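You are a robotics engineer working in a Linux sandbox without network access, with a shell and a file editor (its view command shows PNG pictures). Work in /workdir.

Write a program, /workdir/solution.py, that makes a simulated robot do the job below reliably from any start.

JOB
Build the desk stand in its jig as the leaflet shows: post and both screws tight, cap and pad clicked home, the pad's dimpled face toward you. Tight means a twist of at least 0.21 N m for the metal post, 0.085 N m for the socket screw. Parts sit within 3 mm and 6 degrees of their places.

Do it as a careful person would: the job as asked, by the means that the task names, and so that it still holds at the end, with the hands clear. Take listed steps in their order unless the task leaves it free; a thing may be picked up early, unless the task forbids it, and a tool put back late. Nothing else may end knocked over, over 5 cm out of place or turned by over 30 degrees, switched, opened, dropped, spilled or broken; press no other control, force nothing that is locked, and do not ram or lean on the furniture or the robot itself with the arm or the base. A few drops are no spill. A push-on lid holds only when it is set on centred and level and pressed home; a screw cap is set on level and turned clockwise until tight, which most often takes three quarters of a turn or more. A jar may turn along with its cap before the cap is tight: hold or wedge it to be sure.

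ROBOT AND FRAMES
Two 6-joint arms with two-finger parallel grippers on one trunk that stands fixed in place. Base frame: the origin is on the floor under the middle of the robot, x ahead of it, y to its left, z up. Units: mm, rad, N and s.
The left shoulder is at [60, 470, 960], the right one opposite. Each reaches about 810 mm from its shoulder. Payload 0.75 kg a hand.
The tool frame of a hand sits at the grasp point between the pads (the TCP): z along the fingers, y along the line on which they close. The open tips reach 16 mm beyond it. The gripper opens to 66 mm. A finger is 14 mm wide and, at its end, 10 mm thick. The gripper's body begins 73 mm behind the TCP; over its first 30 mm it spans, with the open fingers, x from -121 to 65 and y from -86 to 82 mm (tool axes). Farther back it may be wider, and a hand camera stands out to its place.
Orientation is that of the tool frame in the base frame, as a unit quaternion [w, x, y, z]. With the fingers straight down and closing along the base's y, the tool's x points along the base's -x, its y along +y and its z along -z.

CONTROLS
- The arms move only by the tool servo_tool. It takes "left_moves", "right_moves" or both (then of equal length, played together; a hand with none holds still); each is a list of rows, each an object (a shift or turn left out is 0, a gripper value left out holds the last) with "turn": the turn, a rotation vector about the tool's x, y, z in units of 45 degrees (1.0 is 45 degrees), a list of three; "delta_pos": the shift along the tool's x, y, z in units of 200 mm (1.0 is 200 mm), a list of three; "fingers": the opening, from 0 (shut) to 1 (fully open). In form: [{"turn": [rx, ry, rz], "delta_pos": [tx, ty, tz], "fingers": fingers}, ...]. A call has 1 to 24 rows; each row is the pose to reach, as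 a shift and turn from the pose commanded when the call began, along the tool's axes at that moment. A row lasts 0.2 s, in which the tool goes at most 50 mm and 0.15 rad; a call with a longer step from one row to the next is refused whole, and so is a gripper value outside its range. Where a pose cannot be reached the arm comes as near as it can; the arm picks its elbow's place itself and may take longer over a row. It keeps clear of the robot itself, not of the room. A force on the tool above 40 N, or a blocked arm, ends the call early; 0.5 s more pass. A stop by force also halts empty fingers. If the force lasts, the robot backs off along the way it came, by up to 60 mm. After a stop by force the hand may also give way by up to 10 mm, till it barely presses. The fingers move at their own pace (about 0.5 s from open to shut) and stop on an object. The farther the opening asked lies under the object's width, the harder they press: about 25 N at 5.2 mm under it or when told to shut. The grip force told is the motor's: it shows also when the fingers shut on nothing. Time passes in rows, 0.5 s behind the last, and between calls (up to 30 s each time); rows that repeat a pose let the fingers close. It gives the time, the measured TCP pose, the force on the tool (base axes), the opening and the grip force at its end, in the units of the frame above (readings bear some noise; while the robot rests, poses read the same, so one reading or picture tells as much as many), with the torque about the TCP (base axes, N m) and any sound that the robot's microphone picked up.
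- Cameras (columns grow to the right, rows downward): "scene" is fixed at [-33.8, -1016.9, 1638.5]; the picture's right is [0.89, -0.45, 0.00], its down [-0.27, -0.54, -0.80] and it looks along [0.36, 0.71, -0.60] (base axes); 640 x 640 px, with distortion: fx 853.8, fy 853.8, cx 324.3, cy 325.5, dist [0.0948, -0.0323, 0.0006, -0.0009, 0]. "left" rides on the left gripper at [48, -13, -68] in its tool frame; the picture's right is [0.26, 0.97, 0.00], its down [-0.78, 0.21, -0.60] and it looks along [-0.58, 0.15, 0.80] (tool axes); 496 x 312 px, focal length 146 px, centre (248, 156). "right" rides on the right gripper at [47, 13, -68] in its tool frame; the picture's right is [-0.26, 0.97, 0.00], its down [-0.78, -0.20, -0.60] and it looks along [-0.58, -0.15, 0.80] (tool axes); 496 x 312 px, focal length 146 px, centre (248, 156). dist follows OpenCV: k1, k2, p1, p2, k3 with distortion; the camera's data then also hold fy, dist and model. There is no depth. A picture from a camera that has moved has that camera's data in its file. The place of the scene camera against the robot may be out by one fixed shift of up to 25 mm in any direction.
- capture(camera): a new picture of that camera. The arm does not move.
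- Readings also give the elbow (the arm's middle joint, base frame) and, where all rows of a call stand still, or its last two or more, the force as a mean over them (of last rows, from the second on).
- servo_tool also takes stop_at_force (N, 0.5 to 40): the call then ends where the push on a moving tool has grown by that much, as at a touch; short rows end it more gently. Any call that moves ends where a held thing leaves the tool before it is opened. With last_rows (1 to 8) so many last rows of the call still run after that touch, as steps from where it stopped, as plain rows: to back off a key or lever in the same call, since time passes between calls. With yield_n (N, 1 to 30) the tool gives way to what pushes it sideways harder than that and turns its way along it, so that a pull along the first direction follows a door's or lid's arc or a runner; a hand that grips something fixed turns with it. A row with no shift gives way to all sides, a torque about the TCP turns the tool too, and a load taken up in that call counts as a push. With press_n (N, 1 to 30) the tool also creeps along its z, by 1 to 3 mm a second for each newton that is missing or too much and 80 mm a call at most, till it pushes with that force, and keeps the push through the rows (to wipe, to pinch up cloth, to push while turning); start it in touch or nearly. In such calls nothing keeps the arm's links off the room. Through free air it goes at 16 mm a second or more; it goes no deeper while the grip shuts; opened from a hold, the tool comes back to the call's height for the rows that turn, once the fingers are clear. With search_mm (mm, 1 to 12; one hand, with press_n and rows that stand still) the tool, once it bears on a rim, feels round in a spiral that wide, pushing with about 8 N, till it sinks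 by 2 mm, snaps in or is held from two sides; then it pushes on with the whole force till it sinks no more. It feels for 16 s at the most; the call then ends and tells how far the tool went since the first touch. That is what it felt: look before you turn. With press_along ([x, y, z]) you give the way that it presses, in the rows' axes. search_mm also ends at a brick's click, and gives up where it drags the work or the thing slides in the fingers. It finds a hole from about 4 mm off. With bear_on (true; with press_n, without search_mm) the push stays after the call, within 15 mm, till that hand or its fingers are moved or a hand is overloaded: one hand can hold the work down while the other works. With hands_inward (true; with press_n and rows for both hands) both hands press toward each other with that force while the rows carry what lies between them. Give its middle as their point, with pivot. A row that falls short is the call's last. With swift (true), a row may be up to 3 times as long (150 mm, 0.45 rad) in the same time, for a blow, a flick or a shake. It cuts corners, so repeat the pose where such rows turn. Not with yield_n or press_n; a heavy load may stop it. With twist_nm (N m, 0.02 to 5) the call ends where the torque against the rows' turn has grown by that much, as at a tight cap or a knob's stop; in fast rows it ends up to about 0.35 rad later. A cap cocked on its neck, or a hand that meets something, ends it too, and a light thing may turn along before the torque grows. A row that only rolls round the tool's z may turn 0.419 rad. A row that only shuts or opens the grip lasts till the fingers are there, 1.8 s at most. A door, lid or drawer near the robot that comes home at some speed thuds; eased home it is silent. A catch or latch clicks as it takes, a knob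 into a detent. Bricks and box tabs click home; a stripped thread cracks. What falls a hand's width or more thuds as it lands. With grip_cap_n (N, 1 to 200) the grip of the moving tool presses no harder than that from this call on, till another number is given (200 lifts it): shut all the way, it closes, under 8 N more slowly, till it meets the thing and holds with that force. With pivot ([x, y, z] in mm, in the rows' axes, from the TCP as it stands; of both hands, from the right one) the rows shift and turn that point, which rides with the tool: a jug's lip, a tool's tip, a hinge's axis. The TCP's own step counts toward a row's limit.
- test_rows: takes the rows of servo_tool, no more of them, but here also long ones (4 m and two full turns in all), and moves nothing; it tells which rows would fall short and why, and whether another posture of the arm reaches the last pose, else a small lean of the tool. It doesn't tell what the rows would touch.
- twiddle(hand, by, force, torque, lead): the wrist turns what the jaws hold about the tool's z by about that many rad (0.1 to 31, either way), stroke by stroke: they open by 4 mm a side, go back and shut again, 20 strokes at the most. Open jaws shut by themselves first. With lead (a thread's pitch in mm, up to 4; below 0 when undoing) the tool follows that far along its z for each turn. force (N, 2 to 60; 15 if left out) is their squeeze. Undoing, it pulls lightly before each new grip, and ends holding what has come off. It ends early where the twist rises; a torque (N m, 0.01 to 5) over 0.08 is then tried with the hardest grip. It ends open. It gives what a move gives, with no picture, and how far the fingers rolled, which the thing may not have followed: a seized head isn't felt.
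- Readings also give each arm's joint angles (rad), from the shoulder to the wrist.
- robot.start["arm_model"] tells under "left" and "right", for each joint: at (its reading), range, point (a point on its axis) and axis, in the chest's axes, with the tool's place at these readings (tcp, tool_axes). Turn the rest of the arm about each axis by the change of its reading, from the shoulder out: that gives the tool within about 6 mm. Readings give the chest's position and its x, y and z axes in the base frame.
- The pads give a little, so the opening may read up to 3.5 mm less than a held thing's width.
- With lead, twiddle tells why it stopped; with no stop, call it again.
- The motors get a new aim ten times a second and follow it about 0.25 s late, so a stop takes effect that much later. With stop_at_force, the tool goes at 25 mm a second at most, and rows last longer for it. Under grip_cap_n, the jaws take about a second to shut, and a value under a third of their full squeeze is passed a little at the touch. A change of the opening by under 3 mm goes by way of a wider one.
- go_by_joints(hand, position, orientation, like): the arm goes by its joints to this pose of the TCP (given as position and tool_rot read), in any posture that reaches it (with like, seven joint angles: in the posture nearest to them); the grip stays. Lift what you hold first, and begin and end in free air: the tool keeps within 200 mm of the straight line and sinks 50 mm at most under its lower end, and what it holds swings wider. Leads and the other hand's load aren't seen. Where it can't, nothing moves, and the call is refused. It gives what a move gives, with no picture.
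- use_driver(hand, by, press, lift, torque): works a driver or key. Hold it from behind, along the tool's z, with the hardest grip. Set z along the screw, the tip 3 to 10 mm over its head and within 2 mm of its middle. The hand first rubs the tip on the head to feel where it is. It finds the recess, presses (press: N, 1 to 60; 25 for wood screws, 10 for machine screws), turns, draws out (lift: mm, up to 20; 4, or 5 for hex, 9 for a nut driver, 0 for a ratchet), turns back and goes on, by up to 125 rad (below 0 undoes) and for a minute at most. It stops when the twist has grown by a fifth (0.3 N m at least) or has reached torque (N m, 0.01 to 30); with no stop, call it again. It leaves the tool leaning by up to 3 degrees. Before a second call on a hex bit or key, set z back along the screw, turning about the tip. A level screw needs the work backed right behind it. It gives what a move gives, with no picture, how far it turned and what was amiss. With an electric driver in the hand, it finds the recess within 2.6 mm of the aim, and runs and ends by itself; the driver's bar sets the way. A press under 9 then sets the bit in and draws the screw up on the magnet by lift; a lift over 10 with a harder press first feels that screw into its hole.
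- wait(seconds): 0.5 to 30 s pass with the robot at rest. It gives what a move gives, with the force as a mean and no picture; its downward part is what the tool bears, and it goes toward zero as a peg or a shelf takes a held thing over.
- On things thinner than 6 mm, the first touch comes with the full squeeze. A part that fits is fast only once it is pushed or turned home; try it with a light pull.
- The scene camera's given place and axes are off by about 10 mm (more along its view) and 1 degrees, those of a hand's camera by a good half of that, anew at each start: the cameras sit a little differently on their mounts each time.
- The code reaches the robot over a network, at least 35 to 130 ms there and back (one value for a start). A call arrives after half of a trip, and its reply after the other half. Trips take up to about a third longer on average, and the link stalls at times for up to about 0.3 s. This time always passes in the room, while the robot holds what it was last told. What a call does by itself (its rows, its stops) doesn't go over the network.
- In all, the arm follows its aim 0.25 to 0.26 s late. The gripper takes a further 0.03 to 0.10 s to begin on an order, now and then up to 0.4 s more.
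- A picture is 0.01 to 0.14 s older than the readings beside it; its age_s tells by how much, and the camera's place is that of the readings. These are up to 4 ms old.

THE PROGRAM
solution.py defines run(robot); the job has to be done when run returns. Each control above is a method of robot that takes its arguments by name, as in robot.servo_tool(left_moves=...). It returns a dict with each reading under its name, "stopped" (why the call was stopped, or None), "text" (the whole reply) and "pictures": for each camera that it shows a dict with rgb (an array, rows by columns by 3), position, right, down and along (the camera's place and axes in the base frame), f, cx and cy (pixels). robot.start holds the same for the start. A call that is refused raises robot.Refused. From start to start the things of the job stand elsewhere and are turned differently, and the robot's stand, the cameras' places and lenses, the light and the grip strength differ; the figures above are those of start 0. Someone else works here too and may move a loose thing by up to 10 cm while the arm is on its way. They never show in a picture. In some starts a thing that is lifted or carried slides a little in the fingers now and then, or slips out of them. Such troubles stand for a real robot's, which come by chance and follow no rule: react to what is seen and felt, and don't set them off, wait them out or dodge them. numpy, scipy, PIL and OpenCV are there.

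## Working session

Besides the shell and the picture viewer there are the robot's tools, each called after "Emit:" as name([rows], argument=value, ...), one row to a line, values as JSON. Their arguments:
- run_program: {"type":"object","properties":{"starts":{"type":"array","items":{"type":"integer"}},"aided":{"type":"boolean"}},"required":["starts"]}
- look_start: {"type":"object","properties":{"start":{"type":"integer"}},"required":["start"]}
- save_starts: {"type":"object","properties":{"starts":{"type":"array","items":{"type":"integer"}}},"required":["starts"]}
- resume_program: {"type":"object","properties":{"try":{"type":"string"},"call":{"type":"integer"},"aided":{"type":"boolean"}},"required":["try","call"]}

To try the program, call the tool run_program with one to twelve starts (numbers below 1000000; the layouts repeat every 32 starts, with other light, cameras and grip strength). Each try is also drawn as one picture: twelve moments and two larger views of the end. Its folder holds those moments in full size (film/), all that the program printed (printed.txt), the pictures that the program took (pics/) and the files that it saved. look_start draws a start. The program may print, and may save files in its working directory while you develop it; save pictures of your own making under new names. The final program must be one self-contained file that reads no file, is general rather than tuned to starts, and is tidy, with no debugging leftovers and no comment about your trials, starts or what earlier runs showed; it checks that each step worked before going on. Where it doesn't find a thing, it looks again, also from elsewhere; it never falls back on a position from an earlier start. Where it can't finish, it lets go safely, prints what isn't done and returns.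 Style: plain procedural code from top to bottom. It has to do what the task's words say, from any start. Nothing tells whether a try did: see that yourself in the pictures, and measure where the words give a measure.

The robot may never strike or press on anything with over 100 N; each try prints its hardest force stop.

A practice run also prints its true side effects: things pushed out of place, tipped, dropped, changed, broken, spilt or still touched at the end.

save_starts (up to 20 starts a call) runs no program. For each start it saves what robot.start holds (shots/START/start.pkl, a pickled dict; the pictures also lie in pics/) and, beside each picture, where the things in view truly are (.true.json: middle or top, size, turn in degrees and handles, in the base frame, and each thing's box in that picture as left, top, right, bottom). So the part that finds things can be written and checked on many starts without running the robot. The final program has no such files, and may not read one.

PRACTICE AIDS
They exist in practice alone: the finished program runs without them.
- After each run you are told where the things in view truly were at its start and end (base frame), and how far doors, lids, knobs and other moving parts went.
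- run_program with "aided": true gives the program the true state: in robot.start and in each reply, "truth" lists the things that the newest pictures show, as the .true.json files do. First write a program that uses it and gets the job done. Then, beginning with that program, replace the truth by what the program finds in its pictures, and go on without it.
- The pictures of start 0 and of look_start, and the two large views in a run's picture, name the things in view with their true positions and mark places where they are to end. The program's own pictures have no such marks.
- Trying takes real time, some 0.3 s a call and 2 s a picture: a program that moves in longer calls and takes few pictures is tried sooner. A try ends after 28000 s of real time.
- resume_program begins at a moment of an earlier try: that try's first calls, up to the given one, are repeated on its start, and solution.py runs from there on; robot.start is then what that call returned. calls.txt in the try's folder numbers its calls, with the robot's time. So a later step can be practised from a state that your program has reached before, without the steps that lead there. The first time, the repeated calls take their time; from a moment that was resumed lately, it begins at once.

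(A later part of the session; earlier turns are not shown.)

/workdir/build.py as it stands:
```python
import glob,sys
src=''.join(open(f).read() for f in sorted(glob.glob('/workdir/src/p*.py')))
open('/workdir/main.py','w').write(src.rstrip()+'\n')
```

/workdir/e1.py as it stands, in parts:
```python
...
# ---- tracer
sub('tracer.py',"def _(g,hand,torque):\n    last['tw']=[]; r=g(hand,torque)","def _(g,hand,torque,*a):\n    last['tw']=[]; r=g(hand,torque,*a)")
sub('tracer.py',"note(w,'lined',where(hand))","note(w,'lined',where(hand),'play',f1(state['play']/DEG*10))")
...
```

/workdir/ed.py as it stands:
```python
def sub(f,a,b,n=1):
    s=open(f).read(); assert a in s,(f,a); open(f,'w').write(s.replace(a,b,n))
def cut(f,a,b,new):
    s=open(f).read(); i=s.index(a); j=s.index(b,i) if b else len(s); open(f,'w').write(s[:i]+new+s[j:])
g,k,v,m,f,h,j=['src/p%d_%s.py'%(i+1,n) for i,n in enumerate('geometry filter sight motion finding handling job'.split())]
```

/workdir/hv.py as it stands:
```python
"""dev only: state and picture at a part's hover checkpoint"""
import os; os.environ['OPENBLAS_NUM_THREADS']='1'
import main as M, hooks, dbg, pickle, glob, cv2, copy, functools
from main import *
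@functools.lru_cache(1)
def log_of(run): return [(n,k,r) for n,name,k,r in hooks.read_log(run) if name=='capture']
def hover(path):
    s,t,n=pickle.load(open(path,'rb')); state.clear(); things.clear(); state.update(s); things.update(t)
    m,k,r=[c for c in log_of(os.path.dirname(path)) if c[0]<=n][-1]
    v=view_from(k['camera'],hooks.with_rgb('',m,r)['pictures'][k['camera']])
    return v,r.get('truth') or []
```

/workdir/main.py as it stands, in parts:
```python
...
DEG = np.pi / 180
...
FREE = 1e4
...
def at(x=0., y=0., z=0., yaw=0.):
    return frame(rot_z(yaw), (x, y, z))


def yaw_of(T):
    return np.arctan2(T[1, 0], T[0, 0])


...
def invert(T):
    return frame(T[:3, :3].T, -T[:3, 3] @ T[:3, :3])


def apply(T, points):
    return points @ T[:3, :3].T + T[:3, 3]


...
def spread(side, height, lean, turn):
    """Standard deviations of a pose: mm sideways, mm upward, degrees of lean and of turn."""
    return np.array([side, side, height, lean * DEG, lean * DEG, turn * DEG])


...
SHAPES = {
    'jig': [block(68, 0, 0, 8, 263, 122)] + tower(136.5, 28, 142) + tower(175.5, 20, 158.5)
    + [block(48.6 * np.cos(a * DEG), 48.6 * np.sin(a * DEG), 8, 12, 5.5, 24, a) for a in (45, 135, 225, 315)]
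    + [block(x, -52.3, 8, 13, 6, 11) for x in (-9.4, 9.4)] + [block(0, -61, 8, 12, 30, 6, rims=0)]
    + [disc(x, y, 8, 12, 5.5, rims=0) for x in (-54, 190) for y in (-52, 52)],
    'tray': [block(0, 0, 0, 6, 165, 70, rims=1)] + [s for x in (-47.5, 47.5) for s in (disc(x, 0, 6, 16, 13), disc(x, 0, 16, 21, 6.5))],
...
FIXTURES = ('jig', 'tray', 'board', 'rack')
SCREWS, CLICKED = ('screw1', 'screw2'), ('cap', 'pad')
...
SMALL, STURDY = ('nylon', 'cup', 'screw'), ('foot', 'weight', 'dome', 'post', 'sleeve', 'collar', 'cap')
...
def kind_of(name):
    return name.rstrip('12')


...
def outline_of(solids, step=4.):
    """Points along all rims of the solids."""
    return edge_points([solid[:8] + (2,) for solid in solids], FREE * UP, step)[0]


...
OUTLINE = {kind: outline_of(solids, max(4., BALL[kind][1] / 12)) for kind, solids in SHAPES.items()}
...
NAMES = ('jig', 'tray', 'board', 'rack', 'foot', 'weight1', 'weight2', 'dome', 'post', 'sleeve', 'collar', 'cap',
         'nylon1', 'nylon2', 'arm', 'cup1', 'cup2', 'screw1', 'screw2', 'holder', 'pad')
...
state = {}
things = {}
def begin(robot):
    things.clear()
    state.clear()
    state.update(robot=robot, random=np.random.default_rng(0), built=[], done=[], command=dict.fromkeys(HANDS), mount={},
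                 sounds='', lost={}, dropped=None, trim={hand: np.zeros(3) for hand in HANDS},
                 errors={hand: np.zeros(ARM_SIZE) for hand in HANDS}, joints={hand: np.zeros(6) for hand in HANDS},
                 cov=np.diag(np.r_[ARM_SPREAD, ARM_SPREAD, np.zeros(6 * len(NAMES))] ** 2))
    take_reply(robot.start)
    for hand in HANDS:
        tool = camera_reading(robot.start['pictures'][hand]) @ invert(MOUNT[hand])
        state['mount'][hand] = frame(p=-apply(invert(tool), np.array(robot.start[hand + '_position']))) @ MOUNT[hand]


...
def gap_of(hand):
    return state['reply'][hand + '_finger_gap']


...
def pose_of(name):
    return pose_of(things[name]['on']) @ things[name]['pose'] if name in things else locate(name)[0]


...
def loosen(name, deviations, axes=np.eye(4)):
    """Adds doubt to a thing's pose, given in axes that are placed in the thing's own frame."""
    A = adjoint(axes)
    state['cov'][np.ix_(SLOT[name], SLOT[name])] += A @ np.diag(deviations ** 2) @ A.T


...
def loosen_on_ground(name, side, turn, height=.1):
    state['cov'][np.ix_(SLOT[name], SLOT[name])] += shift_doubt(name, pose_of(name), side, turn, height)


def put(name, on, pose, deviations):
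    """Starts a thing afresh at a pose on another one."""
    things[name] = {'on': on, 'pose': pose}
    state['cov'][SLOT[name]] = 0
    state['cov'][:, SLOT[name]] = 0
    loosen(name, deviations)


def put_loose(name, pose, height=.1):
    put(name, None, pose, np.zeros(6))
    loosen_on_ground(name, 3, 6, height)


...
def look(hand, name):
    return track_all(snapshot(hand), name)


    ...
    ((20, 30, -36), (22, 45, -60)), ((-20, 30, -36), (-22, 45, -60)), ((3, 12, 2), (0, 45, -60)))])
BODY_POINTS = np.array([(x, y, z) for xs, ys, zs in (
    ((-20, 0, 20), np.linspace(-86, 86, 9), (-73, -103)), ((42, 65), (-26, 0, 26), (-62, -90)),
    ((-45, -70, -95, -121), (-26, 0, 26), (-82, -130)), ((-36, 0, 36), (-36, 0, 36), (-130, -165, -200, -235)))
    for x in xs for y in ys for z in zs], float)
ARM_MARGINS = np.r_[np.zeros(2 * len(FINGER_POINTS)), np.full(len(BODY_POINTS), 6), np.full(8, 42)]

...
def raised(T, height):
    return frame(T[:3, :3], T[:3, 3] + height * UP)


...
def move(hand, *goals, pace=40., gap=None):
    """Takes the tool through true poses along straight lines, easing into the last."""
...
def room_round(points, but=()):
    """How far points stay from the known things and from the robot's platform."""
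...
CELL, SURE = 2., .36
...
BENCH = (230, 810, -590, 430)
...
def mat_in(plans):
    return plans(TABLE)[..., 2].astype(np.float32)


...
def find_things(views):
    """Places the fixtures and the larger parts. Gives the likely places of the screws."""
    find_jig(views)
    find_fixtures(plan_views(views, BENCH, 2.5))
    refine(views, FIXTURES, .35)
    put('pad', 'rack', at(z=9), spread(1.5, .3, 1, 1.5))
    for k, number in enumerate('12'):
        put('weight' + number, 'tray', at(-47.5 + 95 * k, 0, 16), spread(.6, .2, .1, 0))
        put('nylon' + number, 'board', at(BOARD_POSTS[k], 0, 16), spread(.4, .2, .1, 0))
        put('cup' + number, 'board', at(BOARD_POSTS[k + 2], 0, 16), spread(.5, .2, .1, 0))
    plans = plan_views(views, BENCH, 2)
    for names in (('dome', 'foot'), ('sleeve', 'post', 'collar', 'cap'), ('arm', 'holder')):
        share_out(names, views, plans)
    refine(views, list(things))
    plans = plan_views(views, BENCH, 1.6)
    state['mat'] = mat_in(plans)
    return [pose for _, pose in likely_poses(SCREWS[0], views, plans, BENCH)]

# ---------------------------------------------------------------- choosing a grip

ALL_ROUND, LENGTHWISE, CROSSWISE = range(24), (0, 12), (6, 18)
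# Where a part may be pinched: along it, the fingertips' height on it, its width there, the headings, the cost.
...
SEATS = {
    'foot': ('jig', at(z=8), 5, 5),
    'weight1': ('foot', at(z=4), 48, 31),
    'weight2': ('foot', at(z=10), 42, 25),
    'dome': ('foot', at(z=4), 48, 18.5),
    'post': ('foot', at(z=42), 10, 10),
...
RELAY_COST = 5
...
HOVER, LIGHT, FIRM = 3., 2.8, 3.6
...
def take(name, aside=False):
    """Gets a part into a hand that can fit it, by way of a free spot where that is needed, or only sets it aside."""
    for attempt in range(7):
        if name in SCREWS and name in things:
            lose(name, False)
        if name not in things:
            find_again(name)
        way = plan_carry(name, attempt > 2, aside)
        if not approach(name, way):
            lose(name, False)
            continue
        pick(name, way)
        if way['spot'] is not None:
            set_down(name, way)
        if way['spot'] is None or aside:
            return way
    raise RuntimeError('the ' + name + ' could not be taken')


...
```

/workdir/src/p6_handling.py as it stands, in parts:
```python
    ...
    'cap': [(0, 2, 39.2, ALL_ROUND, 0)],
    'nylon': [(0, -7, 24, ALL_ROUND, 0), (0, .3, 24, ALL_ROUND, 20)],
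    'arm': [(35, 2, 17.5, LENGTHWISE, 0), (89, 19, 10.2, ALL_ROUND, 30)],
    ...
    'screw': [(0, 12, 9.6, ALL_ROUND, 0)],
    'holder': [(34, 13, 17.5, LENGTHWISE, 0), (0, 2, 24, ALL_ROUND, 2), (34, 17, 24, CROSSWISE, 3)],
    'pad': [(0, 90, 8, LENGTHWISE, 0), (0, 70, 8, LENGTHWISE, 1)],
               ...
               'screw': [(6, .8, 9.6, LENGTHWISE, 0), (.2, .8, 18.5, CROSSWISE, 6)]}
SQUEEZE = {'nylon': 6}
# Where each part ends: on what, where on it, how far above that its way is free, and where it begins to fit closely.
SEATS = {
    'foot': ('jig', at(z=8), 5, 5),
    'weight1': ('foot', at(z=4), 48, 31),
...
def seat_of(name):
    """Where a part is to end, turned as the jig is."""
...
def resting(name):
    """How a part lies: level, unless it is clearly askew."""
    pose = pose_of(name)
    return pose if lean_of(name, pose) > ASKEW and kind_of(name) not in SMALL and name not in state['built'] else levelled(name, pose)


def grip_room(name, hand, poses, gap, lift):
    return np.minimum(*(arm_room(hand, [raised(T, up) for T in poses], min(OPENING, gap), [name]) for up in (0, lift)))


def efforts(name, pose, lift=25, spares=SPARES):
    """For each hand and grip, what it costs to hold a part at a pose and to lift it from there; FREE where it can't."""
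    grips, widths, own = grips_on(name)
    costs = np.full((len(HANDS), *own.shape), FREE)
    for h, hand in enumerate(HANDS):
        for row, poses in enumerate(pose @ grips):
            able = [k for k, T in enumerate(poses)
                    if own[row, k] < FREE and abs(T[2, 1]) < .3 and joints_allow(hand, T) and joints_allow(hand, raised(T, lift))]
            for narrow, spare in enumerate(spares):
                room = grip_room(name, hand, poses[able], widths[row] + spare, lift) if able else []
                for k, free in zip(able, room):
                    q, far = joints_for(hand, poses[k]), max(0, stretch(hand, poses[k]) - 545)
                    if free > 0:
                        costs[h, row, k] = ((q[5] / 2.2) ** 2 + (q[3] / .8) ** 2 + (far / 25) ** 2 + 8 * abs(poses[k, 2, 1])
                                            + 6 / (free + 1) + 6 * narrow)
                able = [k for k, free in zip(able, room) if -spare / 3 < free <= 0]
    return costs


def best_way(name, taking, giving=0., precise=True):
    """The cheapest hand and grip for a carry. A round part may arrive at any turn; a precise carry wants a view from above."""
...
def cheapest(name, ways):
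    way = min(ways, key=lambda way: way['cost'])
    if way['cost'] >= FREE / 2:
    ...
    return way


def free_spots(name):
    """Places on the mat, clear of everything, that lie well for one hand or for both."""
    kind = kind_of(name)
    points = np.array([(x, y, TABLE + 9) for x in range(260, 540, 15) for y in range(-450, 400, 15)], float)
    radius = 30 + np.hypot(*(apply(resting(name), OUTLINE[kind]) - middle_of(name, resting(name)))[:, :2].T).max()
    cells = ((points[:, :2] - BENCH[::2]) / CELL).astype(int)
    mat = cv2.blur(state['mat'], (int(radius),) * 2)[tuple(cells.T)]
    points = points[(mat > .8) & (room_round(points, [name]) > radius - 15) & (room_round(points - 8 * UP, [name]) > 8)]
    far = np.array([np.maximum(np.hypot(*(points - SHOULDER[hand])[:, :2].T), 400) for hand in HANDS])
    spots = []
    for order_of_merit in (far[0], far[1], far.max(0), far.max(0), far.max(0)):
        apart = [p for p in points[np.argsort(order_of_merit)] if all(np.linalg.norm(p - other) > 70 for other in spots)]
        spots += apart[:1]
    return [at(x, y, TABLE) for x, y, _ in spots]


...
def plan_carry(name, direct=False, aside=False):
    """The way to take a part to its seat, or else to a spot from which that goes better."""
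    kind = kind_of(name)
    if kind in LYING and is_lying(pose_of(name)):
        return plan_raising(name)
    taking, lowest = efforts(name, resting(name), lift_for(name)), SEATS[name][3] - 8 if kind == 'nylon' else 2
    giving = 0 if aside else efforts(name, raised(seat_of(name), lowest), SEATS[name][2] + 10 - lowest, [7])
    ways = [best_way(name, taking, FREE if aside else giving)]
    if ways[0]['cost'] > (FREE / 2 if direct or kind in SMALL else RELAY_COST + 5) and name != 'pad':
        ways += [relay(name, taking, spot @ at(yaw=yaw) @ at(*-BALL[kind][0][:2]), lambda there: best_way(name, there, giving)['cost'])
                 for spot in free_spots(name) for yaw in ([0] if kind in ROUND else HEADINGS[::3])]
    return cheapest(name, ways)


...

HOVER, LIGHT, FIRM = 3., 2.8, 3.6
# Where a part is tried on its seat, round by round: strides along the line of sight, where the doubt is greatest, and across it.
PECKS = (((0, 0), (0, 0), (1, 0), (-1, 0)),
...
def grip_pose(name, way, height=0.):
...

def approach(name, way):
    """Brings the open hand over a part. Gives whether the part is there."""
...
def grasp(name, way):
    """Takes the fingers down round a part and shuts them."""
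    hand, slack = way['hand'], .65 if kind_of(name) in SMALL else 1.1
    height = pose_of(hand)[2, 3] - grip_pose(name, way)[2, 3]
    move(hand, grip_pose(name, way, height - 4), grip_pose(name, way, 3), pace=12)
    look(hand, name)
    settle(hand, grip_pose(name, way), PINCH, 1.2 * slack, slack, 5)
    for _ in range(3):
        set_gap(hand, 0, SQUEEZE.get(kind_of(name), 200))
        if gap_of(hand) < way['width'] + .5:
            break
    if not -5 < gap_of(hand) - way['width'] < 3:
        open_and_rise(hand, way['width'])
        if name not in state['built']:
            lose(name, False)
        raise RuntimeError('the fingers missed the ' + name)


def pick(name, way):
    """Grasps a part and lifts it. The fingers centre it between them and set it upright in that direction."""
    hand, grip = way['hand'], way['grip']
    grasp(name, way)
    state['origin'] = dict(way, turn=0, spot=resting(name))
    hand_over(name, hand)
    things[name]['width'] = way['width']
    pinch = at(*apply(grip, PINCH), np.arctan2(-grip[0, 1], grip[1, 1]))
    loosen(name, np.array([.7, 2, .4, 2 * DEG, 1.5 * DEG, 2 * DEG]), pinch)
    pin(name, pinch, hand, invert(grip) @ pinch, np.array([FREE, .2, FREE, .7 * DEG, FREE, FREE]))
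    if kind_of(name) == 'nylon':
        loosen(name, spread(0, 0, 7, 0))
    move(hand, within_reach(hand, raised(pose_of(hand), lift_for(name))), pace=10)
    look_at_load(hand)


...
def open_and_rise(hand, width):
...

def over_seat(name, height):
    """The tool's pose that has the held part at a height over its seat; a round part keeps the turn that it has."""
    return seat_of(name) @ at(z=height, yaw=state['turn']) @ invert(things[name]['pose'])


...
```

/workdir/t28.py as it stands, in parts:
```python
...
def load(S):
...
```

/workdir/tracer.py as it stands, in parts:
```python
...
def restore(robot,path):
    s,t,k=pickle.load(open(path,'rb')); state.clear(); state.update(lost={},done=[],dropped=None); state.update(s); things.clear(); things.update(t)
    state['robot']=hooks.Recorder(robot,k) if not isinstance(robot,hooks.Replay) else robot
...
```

```bash
cd /workdir && ls runs | tr '\n' ' '; grep -l "FLAT\|NYLON" runs/*/trace.txt | head; grep -h "FLAT\|NYLON" runs/*/trace.txt | cut -c1-190
```

```text
003_start5 004_start0 005_start0 006_start0 007_start0 008_start0 008_start1 008_start10 008_start11 008_start2 008_start3 008_start4 008_start5 008_start6 008_start7 008_start8 008_start9 009_start1 010_start0 011_start0 012_start0 012_start3 013_start0 014_start0 015_start0 016_start0 017_start0 018_start0 019_start0 020_start6 021_start6 022_start6 023_start0 024_start0 025_start0 026_start0 027_start0 028_start0 029_start0 030_start0 031_start0 032_start0 033_start0 034_start0 035_start0 036_start0 037_start0 038_start0 038_start1 038_start2 038_start3 039_start0 039_start1 039_start10 039_start11 039_start2 039_start3 039_start4 039_start5 039_start6 039_start7 039_start8 039_start9 040_start12 040_start13 040_start14 040_start15 040_start16 040_start17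 040_start18 040_start19 040_start20 040_start21 041_start0 042_start22 042_start23 042_start24 042_start25 042_start26 042_start27 042_start28 042_start29 042_start30 042_start31 runs/040_start12/trace.txt
runs/040_start13/trace.txt
runs/040_start14/trace.txt
runs/040_start15/trace.txt
runs/040_start16/trace.txt
runs/040_start17/trace.txt
runs/040_start18/trace.txt
runs/040_start19/trace.txt
runs/040_start20/trace.txt
runs/040_start21/trace.txt
[73] NYLON 3 -7 tilt 24 gap 23.2 F 3.6 est[479 -26 794] err(-1.6 0.9 1.7) tilt 0 | est[ 294 -451  782] err(0.6 -1.1 0.4) tilt 1 0.73
[104] NYLON 6 -7 tilt 12 gap 22.6 F 8.3 est[488 -69 793] err(0.2 1.1 3.1) tilt 10 | est[ 291 -298  782] err(0.3 -0.1 2.1) tilt 10 0.71
[78] NYLON 10 -7 tilt 36 gap 22.6 F 9.3 est[568 -23 790] err(2.0 -3.2 -0.3) tilt 0 | est[454  73 782] err(4.5 -3.4 1.1) tilt 3 0.68
[109] NYLON 3 -3 tilt 24 gap 23.1 F 3.9 est[566 -66 792] err(2.9 -2.7 2.1) tilt 6 | est[455   0 776] err(4.1 -1.8 1.5) tilt 6 0.63
[81] NYLON 6 -3 tilt 24 gap 23.0 F 5.6 est[550  52 791] err(-1.6 9.0 1.1) tilt 3 | est[338 147 778] err(-3.7 7.0 1.9) tilt 3 0.70
[124] NYLON 10 -3 tilt 36 gap 22.8 F 8.5 est[546  10 791] err(0.2 8.6 0.4) tilt 4 | est[322 390 778] err(-10.8 2.8 1.2) tilt 4 0.68
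[72] NYLON 3 -7 tilt 24 gap 23.0 F 4.0 est[592  97 793] err(-0.5 -2.4 2.1) tilt 7 | est[337 224 782] err(-2.4 5.5 -0.0) tilt 7 0.63
[112] NYLON 6 -7 tilt 36 gap 23.0 F 4.4 est[586  56 790] err(-1.0 -2.0 0.2) tilt 1 | est[337 390 783] err(-6.9 -2.0 -1.0) tilt 2 0.68
[70] NYLON 10 -7 tilt 6 gap 22.8 F 9.4 est[496  89 793] err(3.0 2.2 1.2) tilt 6 | est[292 224 783] err(2.0 4.9 1.1) tilt 6 0.52
[108] NYLON 3 -3 tilt 18 gap 23.0 F 3.9 est[501  47 793] err(3.3 1.7 3.7) tilt 10 | est[291 178 779] err(4.8 2.2 3.3) tilt 9 0.54
[67] NYLON 6 -3 tilt 36 gap 23.0 F 6.7 est[543   6 790] err(-2.8 6.3 -0.0) tilt 2 | est[276 299 778] err(-9.3 7.4 2.9) tilt 2 0.74
[102] NYLON 10 -3 tilt 24 gap 23.4 F 7.5 est[546 -36 796] err(-1.5 5.9 2.3) tilt 1 | est[ 322 -449  776] err(1.2 3.2 1.8) tilt 2 0.63
[90] NYLON 6 -7 tilt 24 gap 23.1 F 5.4 est[522 -16 794] err(-13.7 9.0 0.7) tilt 0 | est[ 340 -404  783] err(-7.9 5.3 0.4) tilt 1 0.68
[114] FLAT est[ 342 -403  776] err(-7.3 5.4 0.3) tilt 0 23.1
[76] NYLON 10 -7 tilt 24 gap 23.2 F 8.0 est[534  35 794] err(2.1 4.5 1.5) tilt 6 | est[324 254 782] err(0.5 6.6 1.1) tilt 6 0.66
[111] NYLON 3 -3 tilt 36 gap 24.0 F 2.8 est[536  -8 794] err(3.5 4.2 3.4) tilt 8 | est[ 341 -451  778] err(5.7 -0.1 4.1) tilt 6 0.65
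[78] NYLON 6 -3 tilt 24 gap 23.8 F 7.6 est[529  49 791] err(-5.3 0.3 0.4) tilt 2 | est[278 358 779] err(-10.6 6.6 -2.0) tilt 2 0.72
[116] NYLON 10 -3 tilt 36 gap 22.9 F 9.1 est[523   5 794] err(-4.2 -0.0 2.5) tilt 3 | est[ 277 -405  779] err(-2.6 -3.5 2.3) tilt 4 0.70
[75] NYLON 3 -7 tilt 12 gap 22.7 F 4.0 est[513  96 792] err(-3.6 5.0 2.7) tilt 12 | est[291 161 782] err(-5.0 5.7 3.1) tilt 20 0.61
[105] NYLON 6 -7 tilt 18 gap 23.2 F 6.2 est[513  51 793] err(-3.2 3.8 1.3) tilt 1 | est[291 162 782] err(-4.0 5.0 -0.0) tilt 1 0.48
[134] FLAT est[284 182 776] err(-3.5 3.6 0.1) tilt 180 23.1
```

```bash
cd /workdir && cat > e2.py <<'EOF'
from ed import *
cut(m,"BODY_POINTS = ","ARM_MARGINS",'''BODY_POINTS = np.array([(x, y, z) for xs, ys, zs in (
    ((-19, 0, 19), np.linspace(-86, 86, 10), (-73, -103)), ((35, 50, 65), (-24, 0, 24), (-62, -80, -98)),
    (np.linspace(-121, -38, 6), (-26, 0, 26), (-82, -130)), ((-36, 36), (-25, 25), range(-235, -110, 20)))
    for x in xs for y in ys for z in zs], float)
''')
sub(h,"    'nylon': [(0, -7, 24, ALL_ROUND, 0), (0, .3, 24, ALL_ROUND, 20)],","    'nylon': [(0, -6, 24, ALL_ROUND, 0), (0, -2.5, 24, ALL_ROUND, 1), (0, .3, 24, ALL_ROUND, 3)],")
sub(h,"(34, 17, 24, CROSSWISE, 3)],","(34, 17, 24, CROSSWISE, 3), (34, 20, 26, ALL_ROUND, 30)],")
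sub(h,"SQUEEZE = {'nylon': 6}\n","SQUEEZE = {'nylon': 6}\n# A block that is pinched askew may turn in the fingers as far as its narrow side.\nNARROWEST = {'holder': 17.5}\n")
sub(h,"""                    if free > 0:
                        costs[h, row, k] = ((q[5] / 2.2) ** 2 + (q[3] / .8) ** 2 + (far / 25) ** 2 + 8 * abs(poses[k, 2, 1])
                                            + 6 / (free + 1) + 6 * narrow)
                able = [k for k, free in zip(able, room) if -spare / 3 < free <= 0]
""","""                    if free > -2.5 * narrow:
                        costs[h, row, k] = ((q[5] / 2.2) ** 2 + (q[3] / .8) ** 2 + (far / 25) ** 2 + 8 * abs(poses[k, 2, 1])
                                            + (6 / (free + 1) if free > 0 else 6 - 8 * free) + 6 * narrow)
                able = [k for k, free in zip(able, room) if -8 < free <= 0]
""")
sub(h,"radius = 30 + np.hypot","radius = 22 + np.hypot")
sub(h,"points = points[(mat > .8) & (room_round(points, [name]) > radius - 15)","points = points[(mat > .8) & (room_round(points, [name]) > radius - 7)")
sub(h,"(FREE / 2 if direct or kind in SMALL else RELAY_COST + 5)","(FREE / 2 if direct else RELAY_COST + (9 if kind == 'nylon' else 5))")
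sub(f,"""    state['mat'] = mat_in(plans)
""","""    state['mat'] = mat_in(plans)
    for name in NAMES[len(FIXTURES):]:
        if name in things and things[name]['on'] is None:
            cells = (apply(pose_of(name), OUTLINE[kind_of(name)])[:, :2] - BENCH[::2]) / CELL
            cv2.fillConvexPoly(state['mat'], cv2.convexHull(cells[:, ::-1].round().astype(np.int32)), 1)
""")
sub(h,"    if not -5 < gap_of(hand) - way['width'] < 3:","    if not NARROWEST.get(name, way['width']) - 5 < gap_of(hand) < way['width'] + 4:")
sub(h,"    things[name]['width'] = way['width']\n","    things[name]['width'] = NARROWEST.get(name, way['width'])\n")
sub(h,"""    if kind_of(name) == 'nylon':
        loosen(name, spread(0, 0, 7, 0))
""","""    loosen(name, spread(0, 0, 7 * (kind_of(name) == 'nylon'), 14 * (name in NARROWEST) * abs(np.sin(2 * yaw_of(pinch)))), pinch)
""")
sub(h,"def over_seat(name, height):",'''def make_room(name):
    """Draws the rack a little nearer by its pad, if a part stands hemmed in behind it."""
    rack = pose_of('rack')
    x, y, _ = apply(invert(rack), pose_of(name)[:3, 3])
    plate = apply(rack @ at(y=-DRAG), outline_of(SHAPES['rack'][:1]))
    if (not state['dragged'] and abs(x) < 150 and y > 25 and room_round(plate, ['rack', 'pad']).min() > 2
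            and efforts(name, resting(name)).min() > 7):
        way = cheapest('pad', [best_way('pad', efforts('pad', resting('pad')))])
        hand, state['dragged'] = way['hand'], True
        approach('pad', way)
        grasp('pad', way)
        start, pull = pose_of(hand), at(*-DRAG * rack[:3, 1])
        move(hand, raised(start, 4), raised(pull @ start, 4), raised(pull @ start, 1), pace=5)
        things['rack']['pose'] = at(*(pose_of(hand) - start)[:2, 3]) @ things['rack']['pose']
        loosen_on_ground('rack', 3, 3)
        loosen('pad', spread(1.5, .3, 1, 1))
        open_and_rise(hand, way['width'])
        look(hand, 'pad')


def over_seat(name, height):''')
sub(h,"HOVER, LIGHT, FIRM = 3., 2.8, 3.6\n","HOVER, DRAG = 3., 40.\nLIGHT, FIRM = 2.8, 3.6\n")
sub(k,"sounds='', lost={}, dropped=None,","sounds='', lost={}, dropped=None, dragged=False,")
sub(j,"        way = plan_carry(name, attempt > 2, aside)\n","        make_room(name)\n        way = plan_carry(name, attempt > 2, aside)\n")
sub('tracer.py',"state.update(lost={},done=[],dropped=None)","state.update(lost={},done=[],dropped=None,dragged=False)")
EOF
python e2.py && python build.py && cat > t27.py <<'EOF'
from t28 import *
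def fixmat():
    for name in NAMES[len(FIXTURES):]:
        if name in things and things[name]['on'] is None:
            cells = (apply(pose_of(name), OUTLINE[kind_of(name)])[:, :2] - BENCH[::2]) / CELL
            cv2.fillConvexPoly(state['mat'], cv2.convexHull(cells[:, ::-1].round().astype(np.int32)), 1)
def carry(name,aside=False):
    s=''; w={'cost':0}
    rack = pose_of('rack'); x, y, _ = apply(invert(rack), pose_of(name)[:3, 3])
    plate = apply(rack @ at(y=-DRAG), outline_of(SHAPES['rack'][:1]))
    if not state['dragged'] and abs(x)<150 and y>25:
        e=efforts(name, resting(name)).min(); r=room_round(plate, ['rack', 'pad']).min(); s+='(%.0f,%.0f)'%(e,r)
        if e>7 and r>2: things['rack']['pose']=rack@at(y=-DRAG); state['dragged']=True; s+='DRAG'
    try:
        for attempt in range(4):
            w=plan_carry(name,attempt>2,aside); T=grip_pose(name,w)
            s+='%s%.0f/%.0f'%(w['hand'][0],w['cost'],np.arccos(-T[2,2])/DEG)
            r=grip_room(name,w['hand'],[T],w['width']+8,25)[0]
            if r<3: s+='[%.0f]'%r
            if w['spot'] is None: break
            s+='>'; put_loose(name,w['spot']@at(yaw=w['turn']))
            if aside: break
    except RuntimeError as e: s+='FAIL'
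    return [name+':'+s] if '>' in s or 'FAIL' in s or '(' in s or '[' in s or w['cost']>9 else []
for S in map(int,sys.argv[1:]):
    load(S); state['dragged']=False; fixmat(); out=[]; t=time.time()
    for name in SCREWS:
        if name in things:
            x, y, _ = apply(invert(pose_of('jig')), pose_of(name)[:3, 3])
            if np.hypot(x, y) < 68 or (0 < x < 125 and abs(y) < 45): out+=['aside']+carry(name,True)
    for name in SEATS:
        if name not in things: out.append(name+':?')
        else: out+=carry(name)
        put(name,SEATS[name][0],invert(pose_of(SEATS[name][0]))@seat_of(name),spread(.1,.1,.1,.1)); state['built'].append(name)
    print(S,' '.join(out),'%.0fs'%(time.time()-t),flush=True)
EOF
(python t27.py 12 15 30 1 8 10 22 28 6 > /tmp/p0.txt 2>&1 &) ; timeout 560 python t27.py 13 18 31 21 5 9 25 29 0 > /tmp/p1.txt 2>&1; sleep 15; sort -n /tmp/p0.txt /tmp/p1.txt
```

```text
0 nylon2:r9/30 screw2:l8/24>r2/0 25s
1 collar:(1,23)r13/36[3]>l3/6 42s
5 arm:r11/0>r2/0 holder:(0,195)r4/0 screw2:l9/36>r2/6 41s
8 aside screw2:r6/0> arm:(0,225)r12/24>r2/0 36s
9 arm:(0,26)r12/36>r2/12 33s
10 nylon2:r14/36[1] screw2:r14/55[2]>r2/12 17s
12 aside screw1:r7/0> holder:(27,45)DRAGr6/24 23s
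13 aside screw1:r6/0> holder:(10000,261)DRAGr4/24 17s
15 nylon2:l10/42 holder:(1,69)r11/36>r2/12 screw2:l10/42 41s
18 aside screw1:r7/24> holder:(25,56)DRAGr4/24 screw2:r9/42 19s
21 aside screw2:l6/0> collar:l12/18[3]>l3/12 46s
22 nylon2:l14/42>r6/12[1] 27s
25 aside screw2:r8/36> arm:(0,4)r4/0 screw2:r3/6[2] 17s
28 aside screw2:r6/0> cap:(1,-6)r3/6 25s
29 arm:(1,3)r3/12 19s
30 nylon2:r14/36[1] holder:(10000,57)DRAGFAIL screw2:l9/18[3]>r2/0 44s
31 aside screw2:r7/12> screw1:(10000,25)DRAGr3/18 24s
```

```bash
cd /workdir; ls; wc -l src/*.py
```

```text
__pycache__
ba.py
ba2.py
build.py
c1.pkl
c1.py
c2.py
c3.pkl
c3.py
c3w.pkl
c4.py
cal.py
calls.py
cmdtrack.py
dbg.py
dev.py
dim.py
e1.py
e2.py
e3.py
ed.py
ex.py
f1.py
f2.pkl
f2.py
f3.py
hooks.py
hv.py
inhand.py
kin.py
lg.py
m039.py
m040.py
m042.py
main.py
mp.py
mv.py
o1.txt
o2.txt
ortho.py
part.sh
pics
pk.py
pl.sh
play.py
plshow.py
r1.py
rec.py
rel.py
rel2.py
rp.py
runs
shots
show.py
smoke.py
sol_full.py
sol_short.py
solution.py
src
src_039
src_ctx4
src_ctx5
src_ctx6
start0
summ.py
sv.py
t1.py
t10.py
t11.py
t12.py
t13.py
t14.py
t15.py
t16.py
t17.py
t18.py
t19.py
t2.py
t20.py
t21.py
t22.py
t23.py
t24.py
t25.py
t26.py
t27.py
t28.py
t29.py
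t3.py
t30.py
t4.py
t5.py
t6.py
t7.py
t8.py
t9.py
tracer.py
tt.sh
v
vis.py
   317 src/p1_geometry.py
   173 src/p2_filter.py
   297 src/p3_sight.py
   259 src/p4_motion.py
   348 src/p5_finding.py
   684 src/p6_handling.py
   143 src/p7_job.py
  2221 total
```

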